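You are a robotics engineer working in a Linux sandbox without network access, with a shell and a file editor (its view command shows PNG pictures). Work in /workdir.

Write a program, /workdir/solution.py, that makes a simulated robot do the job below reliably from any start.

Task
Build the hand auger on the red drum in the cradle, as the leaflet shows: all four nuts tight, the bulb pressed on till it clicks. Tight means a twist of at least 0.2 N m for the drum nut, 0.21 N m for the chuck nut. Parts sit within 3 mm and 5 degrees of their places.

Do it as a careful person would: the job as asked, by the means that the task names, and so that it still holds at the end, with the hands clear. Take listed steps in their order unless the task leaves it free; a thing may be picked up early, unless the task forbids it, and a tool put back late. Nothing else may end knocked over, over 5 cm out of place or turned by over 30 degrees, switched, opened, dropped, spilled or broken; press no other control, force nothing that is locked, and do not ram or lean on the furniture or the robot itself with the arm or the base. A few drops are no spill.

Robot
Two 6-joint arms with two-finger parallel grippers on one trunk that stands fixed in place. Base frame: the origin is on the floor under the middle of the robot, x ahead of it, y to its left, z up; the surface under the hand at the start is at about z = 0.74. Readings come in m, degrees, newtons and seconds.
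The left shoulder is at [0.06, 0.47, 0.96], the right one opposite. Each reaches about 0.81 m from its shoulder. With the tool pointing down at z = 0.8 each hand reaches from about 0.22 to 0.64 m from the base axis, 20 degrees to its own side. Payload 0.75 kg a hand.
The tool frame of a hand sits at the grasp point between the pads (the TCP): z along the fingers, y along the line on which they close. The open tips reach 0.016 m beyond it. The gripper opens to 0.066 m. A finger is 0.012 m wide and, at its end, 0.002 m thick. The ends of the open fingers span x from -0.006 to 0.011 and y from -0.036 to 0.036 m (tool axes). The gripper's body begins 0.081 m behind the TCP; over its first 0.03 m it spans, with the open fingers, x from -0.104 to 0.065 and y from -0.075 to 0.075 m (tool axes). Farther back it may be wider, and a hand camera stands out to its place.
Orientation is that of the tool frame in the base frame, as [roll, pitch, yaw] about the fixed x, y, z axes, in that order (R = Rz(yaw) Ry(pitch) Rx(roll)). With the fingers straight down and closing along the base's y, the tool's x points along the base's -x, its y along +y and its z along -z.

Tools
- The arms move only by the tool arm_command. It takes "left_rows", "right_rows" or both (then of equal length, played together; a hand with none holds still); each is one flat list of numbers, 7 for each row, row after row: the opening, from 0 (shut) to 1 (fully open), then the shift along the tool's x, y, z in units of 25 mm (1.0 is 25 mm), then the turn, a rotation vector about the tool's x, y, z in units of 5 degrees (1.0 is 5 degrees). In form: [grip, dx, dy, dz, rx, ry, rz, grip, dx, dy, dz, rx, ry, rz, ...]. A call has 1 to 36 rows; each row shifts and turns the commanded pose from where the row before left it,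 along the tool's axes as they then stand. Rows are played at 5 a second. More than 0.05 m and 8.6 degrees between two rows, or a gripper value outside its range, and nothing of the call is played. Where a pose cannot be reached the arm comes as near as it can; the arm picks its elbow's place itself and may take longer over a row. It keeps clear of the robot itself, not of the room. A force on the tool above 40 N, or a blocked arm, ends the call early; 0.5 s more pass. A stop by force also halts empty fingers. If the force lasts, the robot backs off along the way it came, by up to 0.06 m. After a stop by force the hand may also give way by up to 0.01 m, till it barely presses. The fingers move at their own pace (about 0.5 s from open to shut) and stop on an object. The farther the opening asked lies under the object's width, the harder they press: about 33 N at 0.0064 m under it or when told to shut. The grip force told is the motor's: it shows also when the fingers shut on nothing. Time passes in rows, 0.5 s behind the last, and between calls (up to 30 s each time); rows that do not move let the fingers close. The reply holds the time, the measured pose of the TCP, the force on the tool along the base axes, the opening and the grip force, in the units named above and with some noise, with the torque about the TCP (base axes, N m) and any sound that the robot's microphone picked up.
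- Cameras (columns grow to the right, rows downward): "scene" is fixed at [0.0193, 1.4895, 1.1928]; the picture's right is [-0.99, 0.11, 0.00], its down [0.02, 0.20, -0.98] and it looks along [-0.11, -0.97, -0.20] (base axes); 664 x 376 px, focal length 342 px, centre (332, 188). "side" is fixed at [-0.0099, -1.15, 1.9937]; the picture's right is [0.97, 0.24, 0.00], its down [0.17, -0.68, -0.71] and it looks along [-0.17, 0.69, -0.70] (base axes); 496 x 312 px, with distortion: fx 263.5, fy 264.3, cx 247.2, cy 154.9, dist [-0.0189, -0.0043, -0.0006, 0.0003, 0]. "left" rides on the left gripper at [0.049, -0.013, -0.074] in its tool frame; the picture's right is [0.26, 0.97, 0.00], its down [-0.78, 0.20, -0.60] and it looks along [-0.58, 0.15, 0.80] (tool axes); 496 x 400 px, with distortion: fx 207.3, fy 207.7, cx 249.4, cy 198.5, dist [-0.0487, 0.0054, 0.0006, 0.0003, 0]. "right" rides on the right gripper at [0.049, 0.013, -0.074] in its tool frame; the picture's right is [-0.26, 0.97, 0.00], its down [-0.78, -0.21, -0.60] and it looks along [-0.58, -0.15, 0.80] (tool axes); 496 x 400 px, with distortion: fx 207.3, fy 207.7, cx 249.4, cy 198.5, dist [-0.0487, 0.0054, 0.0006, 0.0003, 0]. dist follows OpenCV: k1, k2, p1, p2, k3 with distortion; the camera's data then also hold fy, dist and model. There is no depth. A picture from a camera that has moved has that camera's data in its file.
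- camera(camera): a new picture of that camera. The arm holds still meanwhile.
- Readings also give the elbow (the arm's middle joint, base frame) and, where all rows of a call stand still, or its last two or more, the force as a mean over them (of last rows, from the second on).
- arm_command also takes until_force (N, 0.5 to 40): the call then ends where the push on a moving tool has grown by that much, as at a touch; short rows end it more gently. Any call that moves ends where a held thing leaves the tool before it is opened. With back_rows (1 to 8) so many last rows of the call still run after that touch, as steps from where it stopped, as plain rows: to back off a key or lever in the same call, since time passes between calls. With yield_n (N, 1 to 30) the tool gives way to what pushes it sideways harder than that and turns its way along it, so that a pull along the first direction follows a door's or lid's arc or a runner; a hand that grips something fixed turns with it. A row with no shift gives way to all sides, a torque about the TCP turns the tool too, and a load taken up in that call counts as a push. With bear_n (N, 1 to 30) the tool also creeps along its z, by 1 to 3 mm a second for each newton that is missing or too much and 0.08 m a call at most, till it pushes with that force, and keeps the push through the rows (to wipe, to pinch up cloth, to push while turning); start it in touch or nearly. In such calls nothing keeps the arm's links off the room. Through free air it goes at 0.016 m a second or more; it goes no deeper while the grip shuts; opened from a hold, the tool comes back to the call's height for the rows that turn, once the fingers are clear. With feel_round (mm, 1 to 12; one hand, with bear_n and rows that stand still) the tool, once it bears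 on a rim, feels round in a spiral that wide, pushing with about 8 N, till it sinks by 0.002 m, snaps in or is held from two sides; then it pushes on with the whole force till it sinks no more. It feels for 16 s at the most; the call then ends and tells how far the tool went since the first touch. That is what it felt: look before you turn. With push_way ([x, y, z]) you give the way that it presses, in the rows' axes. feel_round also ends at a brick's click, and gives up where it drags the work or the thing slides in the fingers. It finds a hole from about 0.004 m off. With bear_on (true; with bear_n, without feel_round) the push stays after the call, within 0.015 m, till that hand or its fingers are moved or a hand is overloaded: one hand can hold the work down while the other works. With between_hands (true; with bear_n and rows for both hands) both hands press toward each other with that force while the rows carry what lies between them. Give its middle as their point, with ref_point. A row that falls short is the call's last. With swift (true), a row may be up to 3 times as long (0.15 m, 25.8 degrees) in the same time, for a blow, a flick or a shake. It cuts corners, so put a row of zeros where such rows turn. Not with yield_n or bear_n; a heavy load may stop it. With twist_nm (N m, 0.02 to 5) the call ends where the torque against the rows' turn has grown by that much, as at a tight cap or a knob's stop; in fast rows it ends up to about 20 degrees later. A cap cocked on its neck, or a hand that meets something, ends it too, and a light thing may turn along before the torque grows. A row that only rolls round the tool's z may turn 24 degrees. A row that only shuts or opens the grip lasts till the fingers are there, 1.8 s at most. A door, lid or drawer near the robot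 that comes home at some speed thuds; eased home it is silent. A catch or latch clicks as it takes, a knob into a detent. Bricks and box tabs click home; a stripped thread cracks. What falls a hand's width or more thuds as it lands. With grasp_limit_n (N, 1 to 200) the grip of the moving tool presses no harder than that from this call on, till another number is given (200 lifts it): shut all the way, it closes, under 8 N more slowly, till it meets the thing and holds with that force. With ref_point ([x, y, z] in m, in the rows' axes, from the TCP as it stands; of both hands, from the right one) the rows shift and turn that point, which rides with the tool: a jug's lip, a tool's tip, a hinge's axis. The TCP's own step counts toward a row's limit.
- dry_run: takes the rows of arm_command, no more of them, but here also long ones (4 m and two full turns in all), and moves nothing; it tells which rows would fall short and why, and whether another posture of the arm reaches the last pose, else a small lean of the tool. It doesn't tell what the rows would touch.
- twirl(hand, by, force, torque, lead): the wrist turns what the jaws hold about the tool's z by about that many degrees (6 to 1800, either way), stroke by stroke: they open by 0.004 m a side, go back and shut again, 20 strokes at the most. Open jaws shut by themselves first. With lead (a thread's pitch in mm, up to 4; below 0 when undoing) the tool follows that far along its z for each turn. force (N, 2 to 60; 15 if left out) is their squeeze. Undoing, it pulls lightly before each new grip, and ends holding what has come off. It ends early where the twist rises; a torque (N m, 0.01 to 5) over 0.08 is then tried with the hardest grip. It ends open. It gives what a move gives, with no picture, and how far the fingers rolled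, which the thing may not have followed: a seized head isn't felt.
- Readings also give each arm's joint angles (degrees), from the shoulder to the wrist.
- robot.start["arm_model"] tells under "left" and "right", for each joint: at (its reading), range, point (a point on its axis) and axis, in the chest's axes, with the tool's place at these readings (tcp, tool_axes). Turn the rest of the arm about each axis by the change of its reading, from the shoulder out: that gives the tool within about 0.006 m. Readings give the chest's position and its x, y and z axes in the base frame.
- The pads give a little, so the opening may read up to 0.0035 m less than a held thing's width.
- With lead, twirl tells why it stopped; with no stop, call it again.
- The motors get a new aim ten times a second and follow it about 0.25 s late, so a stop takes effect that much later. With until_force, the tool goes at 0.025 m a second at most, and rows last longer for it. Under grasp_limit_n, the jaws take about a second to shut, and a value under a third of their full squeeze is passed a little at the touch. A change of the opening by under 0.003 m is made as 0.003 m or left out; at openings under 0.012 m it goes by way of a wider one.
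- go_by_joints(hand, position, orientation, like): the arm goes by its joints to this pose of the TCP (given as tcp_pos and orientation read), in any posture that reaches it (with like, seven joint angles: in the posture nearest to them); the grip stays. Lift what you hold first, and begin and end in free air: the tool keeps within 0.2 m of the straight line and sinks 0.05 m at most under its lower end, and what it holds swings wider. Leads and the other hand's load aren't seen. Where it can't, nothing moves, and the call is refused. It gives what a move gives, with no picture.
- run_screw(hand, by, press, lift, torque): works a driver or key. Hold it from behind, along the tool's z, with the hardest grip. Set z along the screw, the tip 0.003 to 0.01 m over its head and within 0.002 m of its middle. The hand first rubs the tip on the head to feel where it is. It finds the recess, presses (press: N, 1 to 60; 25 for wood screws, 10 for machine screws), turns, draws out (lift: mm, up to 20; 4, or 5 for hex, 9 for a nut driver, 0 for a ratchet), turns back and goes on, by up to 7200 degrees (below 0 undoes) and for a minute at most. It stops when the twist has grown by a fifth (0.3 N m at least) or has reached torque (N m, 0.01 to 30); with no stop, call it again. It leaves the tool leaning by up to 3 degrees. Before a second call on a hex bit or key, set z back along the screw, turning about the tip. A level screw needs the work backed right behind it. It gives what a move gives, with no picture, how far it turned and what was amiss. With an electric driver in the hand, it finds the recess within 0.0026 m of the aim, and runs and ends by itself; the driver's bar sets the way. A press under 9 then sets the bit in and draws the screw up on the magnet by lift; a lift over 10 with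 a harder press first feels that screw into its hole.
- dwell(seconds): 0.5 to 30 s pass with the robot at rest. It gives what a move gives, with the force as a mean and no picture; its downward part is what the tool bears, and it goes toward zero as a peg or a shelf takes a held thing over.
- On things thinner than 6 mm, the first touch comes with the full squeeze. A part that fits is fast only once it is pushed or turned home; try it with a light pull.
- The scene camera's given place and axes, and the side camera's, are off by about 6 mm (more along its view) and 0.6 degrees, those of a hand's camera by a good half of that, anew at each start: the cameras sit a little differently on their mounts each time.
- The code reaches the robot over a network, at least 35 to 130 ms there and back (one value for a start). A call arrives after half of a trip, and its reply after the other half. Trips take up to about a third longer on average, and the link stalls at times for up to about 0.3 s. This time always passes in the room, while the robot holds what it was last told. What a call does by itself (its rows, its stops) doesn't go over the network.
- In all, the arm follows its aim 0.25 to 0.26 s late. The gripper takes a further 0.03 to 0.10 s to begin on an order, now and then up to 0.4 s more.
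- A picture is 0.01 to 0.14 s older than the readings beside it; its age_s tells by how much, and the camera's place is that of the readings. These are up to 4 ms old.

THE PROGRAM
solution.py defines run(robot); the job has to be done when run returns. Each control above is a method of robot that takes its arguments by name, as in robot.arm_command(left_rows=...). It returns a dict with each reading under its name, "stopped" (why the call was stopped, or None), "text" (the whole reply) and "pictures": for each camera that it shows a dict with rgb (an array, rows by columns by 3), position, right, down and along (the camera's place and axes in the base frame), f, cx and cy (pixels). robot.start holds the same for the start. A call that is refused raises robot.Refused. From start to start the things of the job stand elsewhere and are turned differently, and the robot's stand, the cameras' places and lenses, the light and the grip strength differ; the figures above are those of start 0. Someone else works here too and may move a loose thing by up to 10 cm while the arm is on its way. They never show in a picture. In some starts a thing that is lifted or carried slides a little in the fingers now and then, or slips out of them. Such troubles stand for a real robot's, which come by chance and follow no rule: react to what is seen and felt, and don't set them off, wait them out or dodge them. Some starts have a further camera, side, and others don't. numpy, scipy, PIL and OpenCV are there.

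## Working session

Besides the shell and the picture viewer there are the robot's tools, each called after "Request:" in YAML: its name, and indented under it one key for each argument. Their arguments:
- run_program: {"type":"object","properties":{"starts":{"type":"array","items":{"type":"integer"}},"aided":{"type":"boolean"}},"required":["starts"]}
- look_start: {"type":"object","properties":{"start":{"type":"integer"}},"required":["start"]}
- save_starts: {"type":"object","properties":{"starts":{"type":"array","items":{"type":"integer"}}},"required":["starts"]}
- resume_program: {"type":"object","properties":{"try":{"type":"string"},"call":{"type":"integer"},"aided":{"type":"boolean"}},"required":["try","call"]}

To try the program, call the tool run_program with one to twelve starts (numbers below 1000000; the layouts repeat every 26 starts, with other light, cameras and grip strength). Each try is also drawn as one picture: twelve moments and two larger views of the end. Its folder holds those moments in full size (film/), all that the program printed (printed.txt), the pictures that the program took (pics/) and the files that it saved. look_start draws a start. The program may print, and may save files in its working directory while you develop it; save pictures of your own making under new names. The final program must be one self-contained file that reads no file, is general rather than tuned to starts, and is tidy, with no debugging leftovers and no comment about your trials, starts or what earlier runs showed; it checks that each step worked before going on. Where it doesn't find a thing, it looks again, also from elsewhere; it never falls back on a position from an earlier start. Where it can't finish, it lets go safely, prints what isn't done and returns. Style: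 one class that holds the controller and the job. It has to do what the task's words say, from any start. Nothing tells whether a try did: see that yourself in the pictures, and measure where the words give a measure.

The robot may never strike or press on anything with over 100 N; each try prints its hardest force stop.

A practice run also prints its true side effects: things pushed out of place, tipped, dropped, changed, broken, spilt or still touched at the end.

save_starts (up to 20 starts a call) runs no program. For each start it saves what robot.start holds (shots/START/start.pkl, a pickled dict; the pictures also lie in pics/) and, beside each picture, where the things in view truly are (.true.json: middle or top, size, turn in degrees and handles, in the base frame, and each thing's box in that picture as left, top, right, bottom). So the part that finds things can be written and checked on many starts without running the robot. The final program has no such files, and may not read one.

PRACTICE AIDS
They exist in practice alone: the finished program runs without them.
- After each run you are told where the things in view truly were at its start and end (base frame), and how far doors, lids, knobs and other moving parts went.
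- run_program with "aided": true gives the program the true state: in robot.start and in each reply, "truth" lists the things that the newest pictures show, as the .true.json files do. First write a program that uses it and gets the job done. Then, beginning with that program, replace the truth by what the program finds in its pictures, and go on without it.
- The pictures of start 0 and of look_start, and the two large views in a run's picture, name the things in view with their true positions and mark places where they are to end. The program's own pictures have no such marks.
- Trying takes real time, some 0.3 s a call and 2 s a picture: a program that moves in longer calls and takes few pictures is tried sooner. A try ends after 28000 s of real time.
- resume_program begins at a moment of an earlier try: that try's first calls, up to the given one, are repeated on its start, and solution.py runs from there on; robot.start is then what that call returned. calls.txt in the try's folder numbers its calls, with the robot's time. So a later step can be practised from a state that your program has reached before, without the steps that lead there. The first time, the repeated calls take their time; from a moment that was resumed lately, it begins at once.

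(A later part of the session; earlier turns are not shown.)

```bash
cd /workdir; cat dev/kin.py; cat dev/t1.py; cat dev/shapefit.py; cat dev/dbg.py
```

```text
# ---------------------------------------------------------------- the arms

UPPER_ARM, FOREARM, HAND = np.array([0.0595, 0.0, 0.3]), 0.3, 0.1997
LOWEST = np.array([-170, -100, 16, -170, 8, -172.0])
HIGHEST = np.array([170, 68, 150, 170, 123, 172.0])
FRICTION = np.array([0.14, 1.1, 0.48, 0.17, 0.27, 0.2])
SAG = np.array([0, 2.3, 0.7, 1.0, -1.0, 0])
DOWN = np.diag([-1.0, 1.0, -1.0])
OPENING = 0.066


def chain(arm, q):
    """The elbow, the wrist, the six joint axes and the tool's pose at some joint angles."""
    waist = turn('z', q[0])
    elbow = arm.shoulder + waist @ turn('y', q[1]) @ UPPER_ARM
    forearm = waist @ turn('y', q[1] + q[2]) @ turn('z', q[3])
    wrist = elbow + FOREARM * forearm[:, 2]
    tool = forearm @ turn('y', q[4]) @ turn('z', q[5])
    axes = np.array([UP, waist[:, 1], waist[:, 1], forearm[:, 2], forearm[:, 1], tool[:, 2]])
    return elbow, wrist, axes, pose(wrist + HAND * tool[:, 2], tool)


def forward(arm, q):
    return chain(arm, q)[3]


def jacobian(arm, q, point=(0, 0, 0)):
    """Shift (m) of a point of the tool and turn (degrees) of the tool for a degree of each joint."""
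    elbow, wrist, axes, tool = chain(arm, q)
    levers = carry(tool, point) - np.array([arm.shoulder, arm.shoulder, elbow, wrist, wrist, wrist])
    return np.vstack([np.radians(np.cross(axes, levers)).T, axes.T])


def backward(arm, tool):
    """Joint angles for a tool pose, or None where the arm is too short."""
    wrist = tool[:3, 3] - HAND * tool[:3, 2] - arm.shoulder
    upper, kink = np.linalg.norm(UPPER_ARM), np.arctan2(UPPER_ARM[0], UPPER_ARM[2])
    cosine = (wrist @ wrist - upper ** 2 - FOREARM ** 2) / (2 * upper * FOREARM)
    if abs(cosine) > 1:
        return None
    bend = np.arccos(cosine)
    lean = np.arctan2(np.hypot(wrist[0], wrist[1]), wrist[2]) - np.arctan2(FOREARM * np.sin(bend), upper + FOREARM * cosine)
    waist, shoulder, elbow = heading(wrist), np.degrees(lean - kink), np.degrees(bend + kink)
    rest = (turn('z', waist) @ turn('y', shoulder + elbow)).T @ tool[:3, :3]
    return np.array([waist, shoulder, elbow, heading(rest[:2, 2]), np.degrees(np.arccos(np.clip(rest[2, 2], -1, 1))),
                     heading([-rest[2, 0], rest[2, 1]])])


def attitude(azimuth, tilt, roll=0.0):
    """A tool that points down, leant by tilt so that its fingers point toward the azimuth, then rolled."""
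    return turn('z', azimuth) @ turn('y', -tilt) @ DOWN @ turn('z', roll)


def between(a, b, share):
    change = spin_of(b[:3, :3] @ a[:3, :3].T)
    return nudged(a, share * np.r_[b[:3, 3] - a[:3, 3], change])


def apart(a, b):
    """Distance (m) and angle (degrees) between two poses."""
    cosine = (np.trace(a[:3, :3].T @ b[:3, :3]) - 1) / 2
    return np.linalg.norm(a[:3, 3] - b[:3, 3]), np.degrees(np.arccos(np.clip(cosine, -1, 1)))
import pickle
np.set_printoptions(precision=2, suppress=True, linewidth=170)
class Job:
    def __init__(self, robot):
        self.robot = robot
        self.arms = [Bag(name=n, side=s, shoulder=np.array([0.06, 0.47 * s, 0.96]), grip=1.0) for n, s in (('left', 1), ('right', -1))]
        self.left, self.right = self.arms
        self.sense(robot.start); self.log=[]
        for arm in self.arms:
            arm.aim = arm.q + self.lead(arm, arm.q, 0)
    def sense(self, reply):
        self.reply = reply
        for arm in self.arms:
            rotation = Rotation.from_euler('xyz', reply[arm.name + '_orientation'], degrees=True).as_matrix()
            arm.q = backward(arm, pose(reply[arm.name + '_tcp_pos'], rotation))
            arm.opening = reply[arm.name + '_opening']
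    def lead(self, arm, q, way):
        return np.degrees(jacobian(arm, q)[2]) * SAG + way * FRICTION
    def play(self, arm, aims, **options):
        rows, last = [], forward(arm, arm.aim)
        for aim in aims:
            tool = forward(arm, aim)
            step = inverse(last) @ tool
            rows += [arm.grip, *step[:3, 3] / 0.025, *spin_of(step[:3, :3]) / 5]
            last = tool
        q0=arm.q; a0=arm.aim
        self.sense(self.robot.arm_command(**{arm.name + '_rows': [float(x) for x in rows]}, **options))
        arm.aim = aims[-1]
        self.log.append(dict(h=arm.name,q0=q0,a0=a0,q=arm.q,aim=arm.aim,n=len(aims),tag=self.tag,r={k:v for k,v in self.reply.items() if k not in ('pictures','truth')}))
    tag=''
    def go(self, arm, q, hold=2):
        way = np.sign(q - arm.q)
        end = q + self.lead(arm, q, way)
        d,a=apart(forward(arm, arm.aim), forward(arm, end))
        n=int(max(d/.025,a/5,abs(end-arm.aim).max()/5))+1
        self.play(arm, [arm.aim + (end - arm.aim) * (i + 1) / n for i in range(n)] + [end] * hold)
        arm.aim = arm.q + self.lead(arm, arm.q, way)
def which(robot):
    for i in range(26):
        s=pickle.load(open(f'/workdir/shots/{i}/start.pkl','rb'))
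        if s['left_tcp_pos']==robot.start['left_tcp_pos']: return i
def run(robot):
    j=Job(robot); a=j.left
    T=pose([.60,.03,.92],attitude(-45,42))
    q=backward(a,T)
    j.tag='big'; j.go(a,backward(a,nudged(T,np.r_[0,0,.05,0,0,0]))); j.go(a,q,5)
    e=np.eye(6); j.play(a,[a.aim-1.0*e[1]]*2); out={}
    Z=[1,0,0,0,0,0,0]
    def rec(name,f,n=16):
        o=[]
        for i in range(n):
            r=f(i); o.append(np.r_[np.array(r['left_joint angles'])[[0,1,3,4,5,6]],np.array(r['left_tcp_pos'])*1000,r['clock']])
        o=np.array(o); out[name]=o; print(name,'step std',(o[4:]-o[2:-2]).std(0)[:9]/1.41,'amp',(o[2::2].mean(0)-o[3::2].mean(0))[6:9],'drift',(o[-2]-o[2])[6:9],flush=True)
    for nm,kw in (('plain',{}),('yield',dict(yield_n=30))):
        for d in (.04,.12,.4,.1234567):
            rec(f'{nm} y{d}',lambda i: robot.arm_command(left_rows=[1,0,d*(-1)**i,0,0,0,0]+Z,**kw))
        rec(f'{nm} rx',lambda i: robot.arm_command(left_rows=[1,0,0,0,.2*(-1)**i,0,0]+Z,**kw))
        rec(f'{nm} creep',lambda i: robot.arm_command(left_rows=[1,0,.012,0,0,0,0],**kw),24); print(out[f'{nm} creep'][:,6:9].T-out[f'{nm} creep'][:1,6:9].T)
    pickle.dump(out,open('log.pkl','wb'))
from geo import *; from dbg import *; from base import RM
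FINGER=[[hull([(x,s*y,z) for x,y,z in [(-3.1,0,16),(6.65,0,16),(-3.1,1.9,16),(6.65,1.9,16),(-27,6.6,-50),(22,6.6,-50),(-27,31,-50),(20,31,-50)]]),
         hull([(x,s*y,z) for x,z in [(12,-24),(27,-33),(32,-42),(30,-51),(24,-75),(-22,-75),(-27,-50)] for y in (3.6+(-20-z)*.1,34)])] for s in (1,-1)]
def fingers(M,opening):  # M: camera in tool
    return [(f,inverse(M)@pose([0,s*opening/2,0])) for f,s in zip(FINGER,(1,-1))]
def fit_shape(make,p,sp,items,spose,reaches=(3,2,1.5,1.5),verbose=True,step=2.5):
    """items: list of Bag(view, place, screens); per-item 6dof pose"""
    p=np.array(p,float); p0=p.copy(); sp=np.array(sp,float); spose=np.array(spose,float); n=len(p)
    for it in items:
        if not hasattr(it,'x'): it.x=np.zeros(6); it.place0=it.place
    for reach in reaches:
        S=make(p); SV=[make(p+0.002*e) for e in np.eye(n)]; rows=[]
        for it in items:
            it.place=nudged(it.place0,it.x)
            E=contour(it.view,S,it.place,it.screens,step); it.edges=E
            off,tr=match_edges(it.view,E,reach); eye=inverse(it.place)[:3,3]; spc=step*np.linalg.norm(eye)/it.view.focal[0]
            base=edge_points(S,eye,spc)[0]; Js=[]
            for s in SV:
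                q=edge_points(s,eye,spc)[0]
                Js.append(((project(it.view,carry(it.place,q[E.index]))-E.pixels)*E.normals).sum(1)/0.002 if len(q)==len(base) and abs(q-base).max()<1e-4 else 0*off)
            Jp=[((project(it.view,carry(nudged(it.place0,it.x+1e-3*spose*e),E.local))-E.pixels)*E.normals).sum(1)/1e-3 for e in np.eye(6)]
            rows.append((np.array(Js).T*sp,np.array(Jp).T,off,tr*np.where(E.outer,1,.4)))
        N=n+6*len(items); d=np.zeros(N)
        for sc in np.array([1,.6,.4,.3,.3])*reach:
            H=np.eye(N); b=-np.r_[(p-p0)/sp,np.concatenate([it.x/spose for it in items])]; rs=[]
            for k,(Js,Jp,off,w) in enumerate(rows):
                ix=np.r_[0:n,n+6*k:n+6*k+6]; J=np.c_[Js,Jp]; r=off-J@d[ix]; ww=w/(1+(r/sc)**2)**2; rs.append(np.median(abs(r[w>.3])) if (w>.3).any() else 9)
                H[np.ix_(ix,ix)]+=J.T@(J*ww[:,None]); b[ix]+=J.T@(ww*off)
            d=np.linalg.solve(H,b)
        p=p+d[:n]*sp
        for k,it in enumerate(items): it.x=it.x+d[n+6*k:n+6*k+6]*spose; it.place=nudged(it.place0,it.x); it.res=rs[k]
        if verbose: print(reach,p,'med',np.median(rs).round(3),np.max(rs).round(2))
    S=make(p)
    for it in items: it.edges=contour(it.view,S,it.place,it.screens,step)
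    return p
def aim(view,place,shift):
    """turn a pose about the camera so that its origin moves by shift pixels"""
    c=place[:3,3]; a=unit(c); b=rays_of(view,project(view,c)+shift)
    return pose(rotation=spin(np.degrees(np.cross(a,b))))@place
def lug(R,s,e,w,z0,z1,az):
    pts=[(R-1.3,w),(R-1.3,-w)]+[(s+e*np.cos(a),e*np.sin(a)) for a in np.radians([-90,-45,0,45,90])]
    return hull([turn('z',az)@[x,y,z] for x,y in pts for z in (z0,z1)])
def drum(p):
    R,Ri,H,Hi,s,e,w,t,sr,sh=p
    return [lathe([(0,-H),(R,-H),(R,0),(Ri,0),(Ri,-Hi),(0,-Hi)])]+[lug(R,s,e,w,-t,0,a) for a in (0,120,240)]+[lathe([(0,0),(sr,0),(sr,sh-.7),(sr-.7,sh),(0,sh)],polar(s,a)) for a in (0,120,240)]
import cv2,numpy as np,pickle,sys
sys.path.insert(0,'/workdir/dev')
np.set_printoptions(precision=3, suppress=True, linewidth=170)
def overlay(view, edgesets, scale=4, margin=15, gamma=0.8, box=None, label=None):
    pts=np.vstack([e.pixels for e in edgesets]) if edgesets else np.array([[0,0],[495,399.]])
    H,W=view.rgb.shape[:2]
    if len(pts)==0: pts=np.array([[0,0],[W-1,H-1.]])
    x0,y0=np.maximum(pts.min(0)-margin,0).astype(int); x1,y1=np.minimum(pts.max(0)+margin,[W,H]).astype(int)
    if box: x0,y0,x1,y1=box
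    im=(255*(view.rgb[y0:y1,x0:x1,::-1]/255)**gamma).astype(np.uint8)
    if scale>20: scale=scale/max(im.shape[:2])
    im=cv2.resize(im,None,fx=scale,fy=scale,interpolation=cv2.INTER_CUBIC)
    for e in edgesets:
        for p,o in zip(e.pixels,e.outer):
            q=((p-[x0,y0]+0.5)*scale-0.5)
            cv2.circle(im,tuple((q*16).round().astype(int)),16 if scale>2.5 else 8,(0,255,0) if o else (255,255,0),-1,cv2.LINE_AA,4)
    if W==496 and H==400: im=cv2.rotate(im,cv2.ROTATE_180)
    if label: cv2.putText(im,label,(3,12),0,0.45,(0,255,255),1)
    return im
def sheet(ims,out,cols=4):
    h=max(i.shape[0] for i in ims); w=max(i.shape[1] for i in ims)
    ims=[cv2.copyMakeBorder(i,0,h-i.shape[0]+2,0,w-i.shape[1]+2,0) for i in ims]
    cols=min(cols,len(ims))
    while len(ims)%cols: ims.append(np.zeros_like(ims[0]))
    cv2.imwrite(out,np.vstack([np.hstack(ims[i:i+cols]) for i in range(0,len(ims),cols)]))
def plot(series,w=380,h=280,title='',lines=True):
    im=np.full((h,w,3),255,np.uint8); P=np.vstack([np.c_[x,y] for x,y in series]); lo,hi=P.min(0),P.max(0); hi=np.maximum(hi,lo+1e-9)
    for k,(x,y) in enumerate(series):
        c=[(200,0,0),(0,0,220),(0,150,0),(0,140,200),(160,0,160),(0,0,0)][k%6]
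        p=np.c_[10+(np.array(x)-lo[0])/(hi[0]-lo[0])*(w-20),h-10-(np.array(y)-lo[1])/(hi[1]-lo[1])*(h-40)].astype(np.int32)
        if lines: cv2.polylines(im,[p],False,c,1,cv2.LINE_AA)
        for q in p: cv2.circle(im,tuple(map(int,q)),2,c,-1)
    cv2.putText(im,title+' x[%.2f,%.2f] y[%.2f,%.2f]'%(lo[0],hi[0],lo[1],hi[1]),(4,14),0,0.42,(0,0,0),1)
    return im
```

```bash
cd /workdir; cat tmp/f3.py; echo ------; cat tmp/d3.py; echo -----; cat tmp/d4.py; echo -----; cat dev/base.py; echo ----; cat tmp/mont.py tmp/crop.py
```

```text
import sys; sys.path.insert(0,'dev')
from geo import *; from dbg import *; from base import RM
from scipy.optimize import least_squares
import geo
# finger lines: A far inner edge, B tip edge, C near outer edge
def lines(g):
    xa,xb,xa2,xc2,t,t2,yb,ya,ya2=g
    return np.array([[(xa,ya,16),(xa2,ya2,-20)],[(xa,ya,16),(xb,yb,16)],[(xb,t,16),(xc2,t2,-20)]])*MM
g=np.array([-3.0,6.5,-14.5,14.5,1.5,17,0.,0,3.3])
data=[]
for st in (0,7,8,11,17,20):
  log,pics=pickle.load(open(f'runs/010_start{st}/log.pkl','rb'))
  for h in ('left','right'):
    D=[]
    for p in [p for p in pics if p['tag']=='finger' and p['hand']==h][:4]:
        v=make_view(p['pic']); T=pose(p['last'][h+'_tcp_pos'],RM(p['last'][h+'_orientation']))
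        D.append((v,inverse(T)@v.pose,p['last'][h+'_opening']/2))
    data.append(D)
TS=[np.linspace(.05,1.3,20),np.linspace(.25,.75,4),np.linspace(.08,.7,20)]
def pts(g,v,M,w,s):
    L=lines(g); P=[];Q=[]
    for (a,b),t in zip(L,TS):
        P.append(a+np.outer(t,b-a)); Q.append(a+np.outer(t+.001,b-a))
    f=lambda X: project(v,carry(inverse(M),(np.vstack(X)+[0,w,0])*[1,s,1]))
    p=f(P); n=unit((f(Q)-p)[:,::-1]*[1,-1]); return p,n
X=np.zeros((len(data),6))
def M_of(M,x): return nudged(M,np.r_[x[:3]*MM,x[3:]])
FS=[]
for i,D in enumerate(data):
    obs=[]
    for v,M,w in D[2:3]:
        B=cv2.GaussianBlur(D[0][0].rgb,(0,0),1); I=cv2.GaussianBlur(v.rgb,(0,0),1)
        gain=np.median((I+1)/(B+1),axis=(0,1)) if 0 else np.median(((I+1)/(B+1))[:110].reshape(-1,3),axis=0)
        F=np.clip(np.linalg.norm(I/gain-B,axis=2)/25,0,1)[...,None].repeat(3,2)*100
        FS.append(F[120:330,80:400].astype(np.uint8)*2)
        for s in (1,-1):
            p,n=pts(g,v,M,w,s); k=np.r_[0:10,20:34]; sh,sc=best_shift(Bag(rgb=F.astype(np.float32)),Bag(pixels=p[k],normals=n[k],outer=np.ones(len(k),bool)),16); obs.append((v,M,w,s,p[21]+sh))
    r=least_squares(lambda x: np.r_[np.concatenate([pts(g,v,M_of(M,x),w,s)[0][21]-o for v,M,w,s,o in obs]),x/[3,3,3,.2,.2,.2]],np.zeros(6),loss='soft_l1')
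    X[i]=r.x
for reach in (3,2,1.5,1.2):
    obs=[]
    for i,D in enumerate(data):
        for v,M,w in D:
            for s in (1,-1):
                p,n=pts(g,v,M_of(M,X[i]),w,s); off,tr=match_edges(v,Bag(pixels=p,normals=n),reach); obs.append((i,v,M,w,s,p+off[:,None]*n,tr))
    def res(z):
        g=z[:9]; X=z[9:].reshape(-1,6); R=[]
        for i,v,M,w,s,o,tr in obs:
            p,n=pts(g,v,M_of(M,X[i]),w,s); R.append(((o-p)*n).sum(1)*tr)
        return np.r_[np.concatenate(R),(X/[2,2,3,.2,.2,.2]).ravel()*.5,(g[6]-g[7])*3,(g[4]-.5)*1]
    z=np.r_[g,X.ravel()]
    for it in range(2):
        f=res(z); J=np.array([(res(z+1e-3*e)-f)/1e-3 for e in np.eye(len(z))]).T
        d=np.zeros(len(z))
        for k in range(8):
            w=1/(1+((f+J@d)/.4)**2); w[-74:]=1
            d=-np.linalg.solve(J.T@(J*w[:,None])+1e-4*np.eye(len(z)),J.T@(w*f))
        z=z+d
    f=res(z); g=z[:9]; X=z[9:].reshape(-1,6); print(reach,g,np.sqrt(np.mean(f**2)),np.median(abs(f)))
print(X)
ims=[]
for i in (2,3):
  for v,M,w in data[i][::1][1:]:
    E=[Bag(pixels=pts(g,v,M_of(M,X[i]),w,s)[0],outer=np.ones(44,bool)) for s in (1,-1)]
    ims.append(overlay(v,E,2,box=(80,120,400,330)))
sheet(ims,'tmp/v.png',3)
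pickle.dump([M_of(D[0][1],x) for D,x in zip(data,X)],open('tmp/mounts.pkl','wb'))
print(np.array([M_of(D[0][1],x)[:3,3] for D,x in zip(data,X)])*1000)
sheet(FS,'tmp/v2.png',6)
------
import sys,time; sys.path.insert(0,'dev')
from shapefit import *
from base import joints
items=pickle.load(open('tmp/ditems2.pkl','rb'))
for it in items:
    if it.st not in (7,8): continue
    Tt=it.D@inverse(it.place)@inverse(it.M)
    dR=Tt[:3,:3]@it.T[:3,:3].T
    print(it.st,it.h[0],joints(it.h,it.last).round(0),'dp',((Tt-it.T)[:3,3]*1000).round(1),'rot base',spin_of(dR).round(1),'tool',(it.T[:3,:3].T@spin_of(dR)).round(1))
-----
import sys,time; sys.path.insert(0,'dev')
from shapefit import *
from base import joints,fk,ik,jac,SH
from scipy.optimize import least_squares
items=pickle.load(open('tmp/ditems2.pkl','rb'))
for it in items:
    it.q=ik(it.h,it.T[:3,3],it.T[:3,:3],joints(it.h,it.last)); it.J=jac(it.h,it.q)
def true(it,P):
    q=it.q+P['dq']
    q=q+P['sag'][0]*np.array([0,it.J[2,1],0,0,0,0])+P['sag'][1]*np.array([0,0,it.J[2,2],0,0,0])+P['sag'][2]*np.array([0,0,0,0,it.J[2,4],0])*3+P['gain']*(it.q-it.q0)/100
    T=pose(*fk(it.h,q))
    T=nudged(T,np.r_[P['t']*MM,P['rb']])
    return T@pose(P['tt']*MM,spin(P['rt']))
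sizes=dict(dq=6,sag=3,gain=6,t=3,rb=3,tt=3,rt=3,scale=1)
def run(I,sig):
    keys=list(sig); s=np.concatenate([np.ones(sizes[k])*sig[k] for k in keys])
    def unpack(x):
        P={k:np.zeros(n) for k,n in sizes.items()}; i=0
        for k in keys: P[k]=x[i:i+sizes[k]]; i+=sizes[k]
        return P
    def res(x):
        P=unpack(x); R=[]
        for it in I:
            pl=inverse(true(it,P)@it.M)@it.D
            R.append(np.r_[(pl[:3,3]-it.place[:3,3]*(1+P['scale']/100))*1000,it.place[:3,:3].T@spin_of(pl[:3,:3]@it.place[:3,:3].T)])
        return np.array(R)
    r=least_squares(lambda x:np.r_[(res(x)/[.4,.4,.6,.5,.5,.2]).ravel(),x/s],np.zeros(len(s)))
    return unpack(r.x),np.sqrt((res(r.x)**2).mean(0)),keys
for name,sig in [('joint',dict(dq=4,t=1,scale=2)),('rb',dict(t=10,rb=5,rt=.3,scale=2)),('rb+rt',dict(t=10,rb=5,rt=3,tt=4,scale=2)),('rb+dq',dict(t=10,rb=5,dq=3,rt=.3,scale=2)),('all',dict(t=10,rb=5,dq=3,rt=3,tt=4,sag=2,gain=2,scale=2))]:
  print(name)
  for st in (0,7,8,11,17,20):
    for h in ('left','right'):
        I=[i for i in items if i.st==st and i.h==h]
        if len(I)<8: continue
        for i in I: i.q0=np.mean([j.q for j in I],0)
        P,rms,keys=run(I,sig); print(' ',st,h[0],rms.round(2),' '.join(f'{k}{P[k].round(1)}' for k in keys))
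-----
import numpy as np, pickle, cv2, time
from scipy.spatial.transform import Rotation as Ro
np.set_printoptions(precision=4, suppress=True, linewidth=160)
def RM(o): return Ro.from_euler('xyz', o, degrees=True).as_matrix()
DOWN = np.diag([-1., 1., -1.])
def rot(ax, a): return Ro.from_euler(ax, a, degrees=True).as_matrix()
def rv(R): return np.degrees(Ro.from_matrix(R).as_rotvec())
SH = {'left': np.array([0.06, 0.47, 0.96]), 'right': np.array([0.06, -0.47, 0.96])}
L1, L2, L3, A1 = np.hypot(0.0595, 0.3), 0.3, 0.1997, np.degrees(np.arctan2(0.0595, 0.3))
def fk(h, q):
    R = rot('z', q[0]) @ rot('y', q[1]); p = SH[h] + R @ [0.0595, 0, 0.3]
    R = R @ rot('y', q[2]); p = p + R[:, 2] * 0.3
    R = R @ rot('z', q[3]) @ rot('y', q[4]) @ rot('z', q[5])
    return p + R[:, 2] * L3, R
def jac(h, q):
    R = rot('z', q[0]); ax = [np.array([0, 0, 1.]), R[:, 1], R[:, 1]]
    R = R @ rot('y', q[1]); e = SH[h] + R @ [0.0595, 0, 0.3]
    R = R @ rot('y', q[2]); w = e + R[:, 2] * 0.3; ax.append(R[:, 2])
    R = R @ rot('z', q[3]); ax.append(R[:, 1]); R = R @ rot('y', q[4]); ax.append(R[:, 2])
    p = w + R[:, 2] * L3
    return np.array([np.r_[np.cross(a, p - o), a] for a, o in zip(ax, [SH[h], SH[h], e, w, w, w])]).T
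def ik(h, p, R, near=None):
    w = np.asarray(p) - R[:, 2] * L3 - SH[h]
    az = np.degrees(np.arctan2(w[1], w[0])); r = np.hypot(w[0], w[1]); d = np.linalg.norm(w)
    c = (d * d - L1 * L1 - L2 * L2) / (2 * L1 * L2)
    if abs(c) > 1: return None
    e = np.arccos(c)
    q2 = np.degrees(np.arctan2(r, w[2]) - np.arctan2(L2 * np.sin(e), L1 + L2 * np.cos(e))) - A1
    q4 = np.degrees(e) + A1
    M = (rot('z', az) @ rot('y', q2 + q4)).T @ R
    a, b, c = Ro.from_matrix(M).as_euler('ZYZ', degrees=True)
    W = lambda x: (x + 180) % 360 - 180
    s = [np.array([az, q2, q4, a, b, c]), np.array([az, q2, q4, W(a + 180), -b, W(c + 180)])]
    n = np.zeros(6) if near is None else near
    return min(s, key=lambda q: abs(q[3] - n[3]))
def frame(az, tilt, roll=0):
    return rot('z', az) @ rot('y', -tilt) @ DOWN @ rot('z', roll)
def azim(h, p): return np.degrees(np.arctan2(p[1] - SH[h][1], p[0] - SH[h][0]))
def joints(h, r):
    q = np.array(r[h + '_joint angles'])[[0, 1, 3, 4, 5, 6]]
    return q * ([-1, 1, 1, -1, 1, -1] if h == 'left' else 1)

class C:
    def __init__(s, robot):
        s.r = robot; s.last = robot.start
        s.cmd = {h: s.pose(h) for h in ('left', 'right')}
        s.qc = {h: joints(h, s.last) for h in ('left', 'right')}
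        s.grip = {h: min(1., s.last[h + '_opening'] / 0.066) for h in ('left', 'right')}
        s.log = []; s.pics = []
    def pose(s, h): return np.array(s.last[h + '_tcp_pos']), RM(s.last[h + '_orientation'])
    def q(s, h): return joints(h, s.last)
    def play(s, h, poses, tag='', **kw):
        p0, R0 = s.cmd[h]; rows = []
        for p, R in poses:
            rows += [s.grip[h], *(R0.T @ (p - p0) / 0.025), *(rv(R0.T @ R) / 5)]
            p0, R0 = p, R
        s.last = s.r.arm_command(**{h + '_rows': [float(x) for x in rows]}, **kw)
        s.cmd[h] = (p0, R0); s.qc[h] = ik(h, p0, R0, s.qc[h])
        s.log.append(dict(h=h, tag=tag, cmd=s.cmd[h], qc=s.qc[h], r={k: v for k, v in s.last.items() if k not in ('pictures',)}))
    def movej(s, h, q, grip=None, hold=0, step=0.04, **kw):
        if grip is not None: s.grip[h] = grip
        q0 = s.qc[h]; q = np.array(q, float)
        for n in range(1, 37):
            P = [s.cmd[h]] + [fk(h, q0 + (q - q0) * (i + 1) / n) for i in range(n)]
            if all(np.linalg.norm(a[0] - b[0]) < step and np.linalg.norm(rv(a[1].T @ b[1])) < 8 for a, b in zip(P, P[1:])): break
        s.play(h, P[1:] + [P[-1]] * hold, **kw)
    def move(s, h, p, R, **kw):
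        s.movej(h, ik(h, np.array(p, float), R, s.qc[h]), **kw)
    def pic(s, h, tag=''):
        r = s.r.camera(camera=h)
        p = r['pictures'][h]
        s.pics.append(dict(hand=h, tag=tag, pic=p, truth=r.get('truth'), qc=dict(s.qc), last={k: v for k, v in s.last.items() if k not in ('pictures',)}))
        return p
    def save(s): pickle.dump((s.log, s.pics), open('log.pkl', 'wb'))
----
import sys,cv2,numpy as np,glob
def mont(files,out,cols=3,scale=1,rot=True):
    ims=[]
    for f in files:
        im=cv2.imread(f)
        if rot and ('left' in f or 'right' in f): im=cv2.rotate(im,cv2.ROTATE_180)
        im=cv2.resize(im,None,fx=scale,fy=scale,interpolation=cv2.INTER_CUBIC)
        cv2.putText(im,f.split('/')[-1],(4,14),0,0.45,(0,255,255),1)
        ims.append(im)
    h=max(i.shape[0] for i in ims); w=max(i.shape[1] for i in ims)
    ims=[cv2.copyMakeBorder(i,0,h-i.shape[0],0,w-i.shape[1],0) for i in ims]
    while len(ims)%cols: ims.append(np.zeros_like(ims[0]))
    cv2.imwrite(out,np.vstack([np.hstack(ims[i:i+cols]) for i in range(0,len(ims),cols)]))
if __name__=='__main__':
    mont(sys.argv[4:],sys.argv[1],int(sys.argv[2]),float(sys.argv[3]))
import sys,cv2,numpy as np
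# crop.py out scale[,gamma] file x0 y0 x1 y1 [file x0 y0 x1 y1 ...]  (coords in the 180-rotated picture)
out=sys.argv[1]; sg=[float(x) for x in sys.argv[2].split(',')]+[1]; s=sg[0]; a=sys.argv[3:]; ims=[]
while a:
    f=a[0]; x0,y0,x1,y1=map(int,a[1:5]); a=a[5:]
    im=cv2.imread(f)
    if 'left' in f or 'right' in f: im=cv2.rotate(im,cv2.ROTATE_180)
    im=(255*(im/255.)**sg[1]).astype(np.uint8)
    ims.append(cv2.resize(im[y0:y1,x0:x1],None,fx=s,fy=s,interpolation=cv2.INTER_CUBIC))
h=max(i.shape[0] for i in ims)
cv2.imwrite(out,np.hstack([cv2.copyMakeBorder(i,0,h-i.shape[0],0,4,0) for i in ims]))
```

View /workdir/start0/pics/000_right.png

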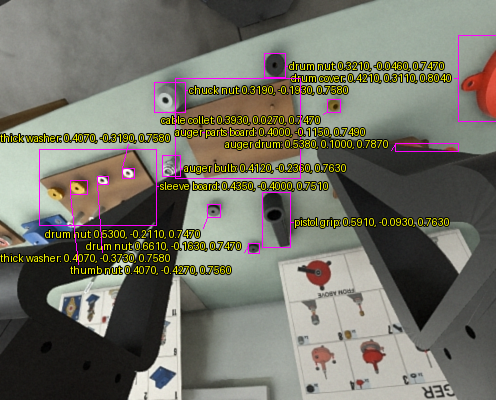

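View /workdir/start0/pics/000_scene.png

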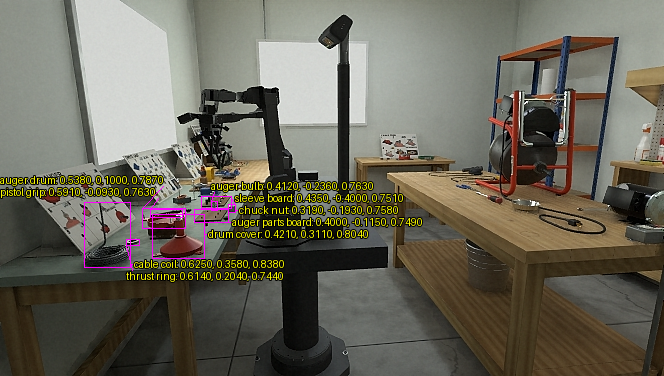

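```bash
cd /workdir; head -60 tmp/all.txt; cat shots/0/pics/000_scene.true.json | head -c 2500
```

```text
0 ['scene', 'right', 'left', 'side'] [0.3099, 0.1717, 1.0729] [0.3429, -0.0876, 0.9884] [-0.0, 0.0001, 0.9602]
    cable coil [0.625, 0.358, 0.838] [0.127, 0.127, 0.196] -96.0 0 0.74 {}
    drum cover [0.421, 0.311, 0.804] [0.164, 0.161, 0.128] -60.0 0 0.74 {}
    thrust ring [0.614, 0.204, 0.744] [0.042, 0.042, 0.009] 58.0 0 0.74 {}
    pistol grip [0.591, -0.093, 0.763] [0.134, 0.039, 0.046] 2.0 0 0.74 {}
    cable collet [0.393, 0.027, 0.747] [0.016, 0.016, 0.014] 149.0 0 0.74 {}
    drum nut [0.321, -0.046, 0.747] [0.025, 0.025, 0.015] -125.0 0 0.74 {}
    drum nut [0.661, -0.163, 0.747] [0.025, 0.025, 0.015] 102.0 0 0.74 {}
    drum nut [0.53, -0.211, 0.747] [0.025, 0.025, 0.015] -40.0 0 0.74 {}
    chuck nut [0.319, -0.193, 0.758] [0.032, 0.032, 0.036] 10.0 0 0.74 {}
    auger bulb [0.412, -0.236, 0.763] [0.024, 0.024, 0.047] 11.0 0 0.74 {}
    auger parts board [0.4, -0.115, 0.749] [0.17, 0.116, 0.019] -90.0 0 0.74 {}
    auger drum [0.538, 0.1, 0.787] [0.164, 0.161, 0.07] -90.0 0 0.752 {}
    thick washer [0.407, -0.319, 0.758] [0.018, 0.018, 0.002] -90.0 0 0.757 {}
    thick washer [0.407, -0.373, 0.758] [0.018, 0.018, 0.002] -90.0 0 0.757 {}
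    sleeve board [0.435, -0.4, 0.751] [0.21, 0.116, 0.023] -90.0 0 0.74 {}
    thumb nut [0.407, -0.427, 0.756] [0.025, 0.025, 0.015] -90.0 0 0.749 {}
1 ['scene', 'right', 'left', 'side'] [0.3142, 0.1629, 1.0771] [0.2805, -0.0718, 1.065] [0.0001, 0.0001, 0.96]
    cable coil [0.616, 0.353, 0.838] [0.127, 0.127, 0.196] 90.0 0 0.74 {}
    drum cover [0.421, 0.361, 0.804] [0.164, 0.161, 0.128] -60.0 0 0.74 {}
    thrust ring [0.462, -0.199, 0.744] [0.042, 0.042, 0.009] 82.0 0 0.74 {}
    pistol grip [0.592, -0.063, 0.763] [0.134, 0.039, 0.046] 100.0 0 0.74 {}
    cable collet [0.543, -0.157, 0.747] [0.016, 0.016, 0.014] -8.0 0 0.74 {}
    drum nut [0.648, 0.072, 0.747] [0.025, 0.025, 0.015] -8.0 0 0.74 {}
    drum nut [0.391, -0.172, 0.747] [0.025, 0.025, 0.015] 112.0 0 0.74 {}
    drum nut [0.336, -0.197, 0.747] [0.025, 0.025, 0.015] 145.0 0 0.74 {}
    chuck nut [0.406, 0.197, 0.758] [0.032, 0.032, 0.036] -29.0 0 0.74 {}
    auger bulb [0.396, 0.095, 0.763] [0.024, 0.024, 0.047] -136.0 0 0.74 {}
    auger parts board [0.4, -0.065, 0.749] [0.17, 0.116, 0.019] -90.0 0 0.74 {}
    auger drum [0.538, 0.15, 0.787] [0.164, 0.161, 0.07] -90.0 0 0.752 {}
    thick washer [0.407, -0.269, 0.758] [0.018, 0.018, 0.002] -90.0 0 0.757 {}
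    short sleeve [0.467, -0.269, 0.762] [0.013, 0.013, 0.027] -90.0 0 0.749 {}
    thick washer [0.407, -0.323, 0.758] [0.018, 0.018, 0.002] -90.0 0 0.757 {}
    short sleeve [0.467, -0.323, 0.762] [0.013, 0.013, 0.027] -90.0 0 0.749 {}
2 ['scene', 'right', 'left', 'side'] [0.3112, 0.1697, 1.052] [0.3449, -0.0793, 1.0144] [-0.0001, 0.0001, 0.9599]
    cable coil [0.64, 0.359, 0.838] [0.127, 0.127, 0.196] 94.0 0 0.74 {}
    drum cover [0.421, 0.311, 0.804] [0.164, 0.161, 0.128] -60.0 0 0.74 {}
    thrust ring [0.393, 0.12, 0.744] [0.042, 0.042, 0.009] 162.0 0 0.74 {}
    pistol grip [0.537, -0.121, 0.763] [0.134, 0.039, 0.046] -138.0 0 0.74 {}
    cable collet [0.356, 0.019, 0.747] [0.016, 0.016, 0.014] 40.0 0 0.74 {}
    drum nut [0.405, 0.004, 0.747] [0.025, 0.025, 0.015] 44.0 0 0.74 {}
    drum nut [0.402, 0.059, 0.747] [0.025, 0.025, 0.015] -34.0 0 0.74 {}
    drum nut [0.457, -0.246, 0.747] [0.025, 0.025, 0.015] 138.0 0 0.74 {}
    chuck nut [0.545, -0.257, 0.758] [0.032, 0.032, 0.036] 112.0 0 0.74 {}
    auger bulb [0.362, -0.251, 0.763] [0.024, 0.024, 0.047] -30.0 0 0.74 {}
    auger parts board [0.4, -0.115, 0.749] [0.17, 0.116, 0.019] -90.0 0 0.74 {}
    auger drum [0.537, 0.1, 0.787] [0.164, 0.161, 0.07] -90.0 0 0.752 {}
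    thick washer [0.407, -0.319, 0.758] [0.018, 0.018, 0.002] -90.0 0 0.757 {}
    short sleeve [0.467, -0.319, 0.762] [0.013, 0.013, 0.027] -90.0 0 0.749 {}
    thick washer [0.407, -0.373, 0.758] [0.018, 0.018, 0.002] -90.0 0 0.757 {}
    short sleeve [0.467, -0.373, 0.762] [0.013, 0.013, 0.027] -90.0 0 0.749 {}
3 ['scene', 'right', 'left', 'side'] [0.28, 0.0766, 1.0675] [0.3718, -0.1921, 1.0135] [0.0, -0.0001, 0.96]
    cable coil [0.584, 0.179, 0.838] [0.127, 0.127, 0.196] -95.0 0 0.74 {}
    drum cover [0.349, 0.228, 0.804] [0.164, 0.161, 0.128] -7.0 0 0.74 {}
    thrust ring [0.615, -0.079, 0.744] [0.042, 0.042, 0.009] -98.0 0 0.74 {}
    pistol grip [0.594, -0.179, 0.763] [0.134, 0.039, 0.046] -11.0 0 0.74 {}
    cable collet [0.341, -0.049, 0.747] [0.016, 0.016, 0.014] -5.0 0 0.74 {}
    drum nut [0.337, 0.066, 0.747] [0.025, 0.025, 0.015] -15.0 0 0.74 {}
    drum nut [0.353, -0.201, 0.757] [0.025, 0.025, 0.015] -98.0 4 0.748 {}
    drum nut [0.468, -0.32, 0.747] [0.025, 0.025, 0.015] 158.0 0 0.74 {}
{"time_s": 0.0, "things": [{"name": "cable coil", "centre": [0.625, 0.358, 0.838], "size": [0.127, 0.127, 0.196], "yaw": -96.0, "tilt": 0, "foot_top_z": [0.74, 0.936], "box": [84, 202, 130, 267]}, {"name": "drum cover", "centre": [0.421, 0.311, 0.804], "size": [0.164, 0.161, 0.128], "yaw": -60.0, "tilt": 0, "foot_top_z": [0.74, 0.868], "box": [152, 214, 204, 258]}, {"name": "thrust ring", "centre": [0.614, 0.204, 0.744], "size": [0.042, 0.042, 0.009], "yaw": 58.0, "tilt": 0, "foot_top_z": [0.74, 0.749], "box": [126, 239, 139, 245]}, {"name": "pistol grip", "centre": [0.591, -0.093, 0.763], "size": [0.134, 0.039, 0.046], "yaw": 2.0, "tilt": 0, "foot_top_z": [0.74, 0.786], "box": [150, 209, 182, 217]}, {"name": "cable collet", "centre": [0.393, 0.027, 0.747], "size": [0.016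, 0.016, 0.014], "yaw": 149.0, "tilt": 0, "foot_top_z": [0.74, 0.754]}, {"name": "drum nut", "centre": [0.321, -0.046, 0.747], "size": [0.025, 0.025, 0.015], "yaw": -125.0, "tilt": 0, "foot_top_z": [0.74, 0.755]}, {"name": "drum nut", "centre": [0.661, -0.163, 0.747], "size": [0.025, 0.025, 0.015], "yaw": 102.0, "tilt": 0, "foot_top_z": [0.74, 0.755]}, {"name": "drum nut", "centre": [0.53, -0.211, 0.747], "size": [0.025, 0.025, 0.015], "yaw": -40.0, "tilt": 0, "foot_top_z": [0.74, 0.755]}, {"name": "chuck nut", "centre": [0.319, -0.193, 0.758], "size": [0.032, 0.032, 0.036], "yaw": 10.0, "tilt": 0, "foot_top_z": [0.74, 0.776], "box": [228, 204, 235, 212]}, {"name": "auger bulb", "centre": [0.412, -0.236, 0.763], "size": [0.024, 0.024, 0.047], "yaw": 11.0, "tilt": 0, "foot_top_z": [0.74, 0.787], "box": [211, 201, 217, 210]}, {"name": "auger parts board", "centre": [0.4, -0.115, 0.749], "size": [0.17, 0.116, 0.019], "yaw": -90.0, "tilt": 0, "foot_top_z": [0.74, 0.759], "box": [194, 209, 228, 222]}, {"name": "auger drum", "centre": [0.538, 0.1, 0.787], "size": [0.164, 0.161, 0.07], "yaw": -90.0, "tilt": 0, "foot_top_z": [0.752, 0.822], "box": [142, 208, 185, 228]}, {"name": "thick washer", "centre": [0.407, -0.319, 0.758], "size": [0.018, 0.018, 0.002], "yaw": -90.0, "tilt": 0, "foot_top_z": [0.757, 0.759]}, {"name": "thick washer", "centre": [0.407, -0.373, 0.758], "size": [0.018, 0.018, 0.002], "yaw": -90.0, "tilt": 0, "foot_top_z": [0.757, 0.759]}, {"name": "sleeve board", "centre": [0.435, -0.4, 0.751], "size": [0.21, 0.116, 0.023], "yaw": -90.0, "tilt": 0, "foot_top_z": [0.74, 0.763], "box": [201, 196, 231, 208]}, {"name": "thumb nut", "centre": [0.407, -0.427, 0.756], "size": [0.025, 0.
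```

```bash
cd /workdir; ls runs/006_start0/pics | grep png | tr '\n' ' '; python tmp/mont.py tmp/m0.png 3 1 runs/006_start0/pics/{015,031,035,040,046,053,058,062,067}_*.png; python tmp/mont.py tmp/m1.png 3 1 runs/006_start0/pics/{086,091,096,099,104,106,112,116,122}_*.png
```

```text
000_left.png 000_right.png 000_scene.png 000_side.png 006_left.png 008_left.png 010_left.png 015_left.png 022_left.png 026_left.png 031_left.png 035_left.png 040_left.png 046_left.png 053_left.png 058_left.png 062_left.png 067_left.png 073_left.png 077_left.png 082_left.png 086_left.png 091_left.png 096_right.png 099_right.png 104_right.png 106_right.png 112_right.png 116_right.png 122_right.png 127_right.png 132_right.png 
```

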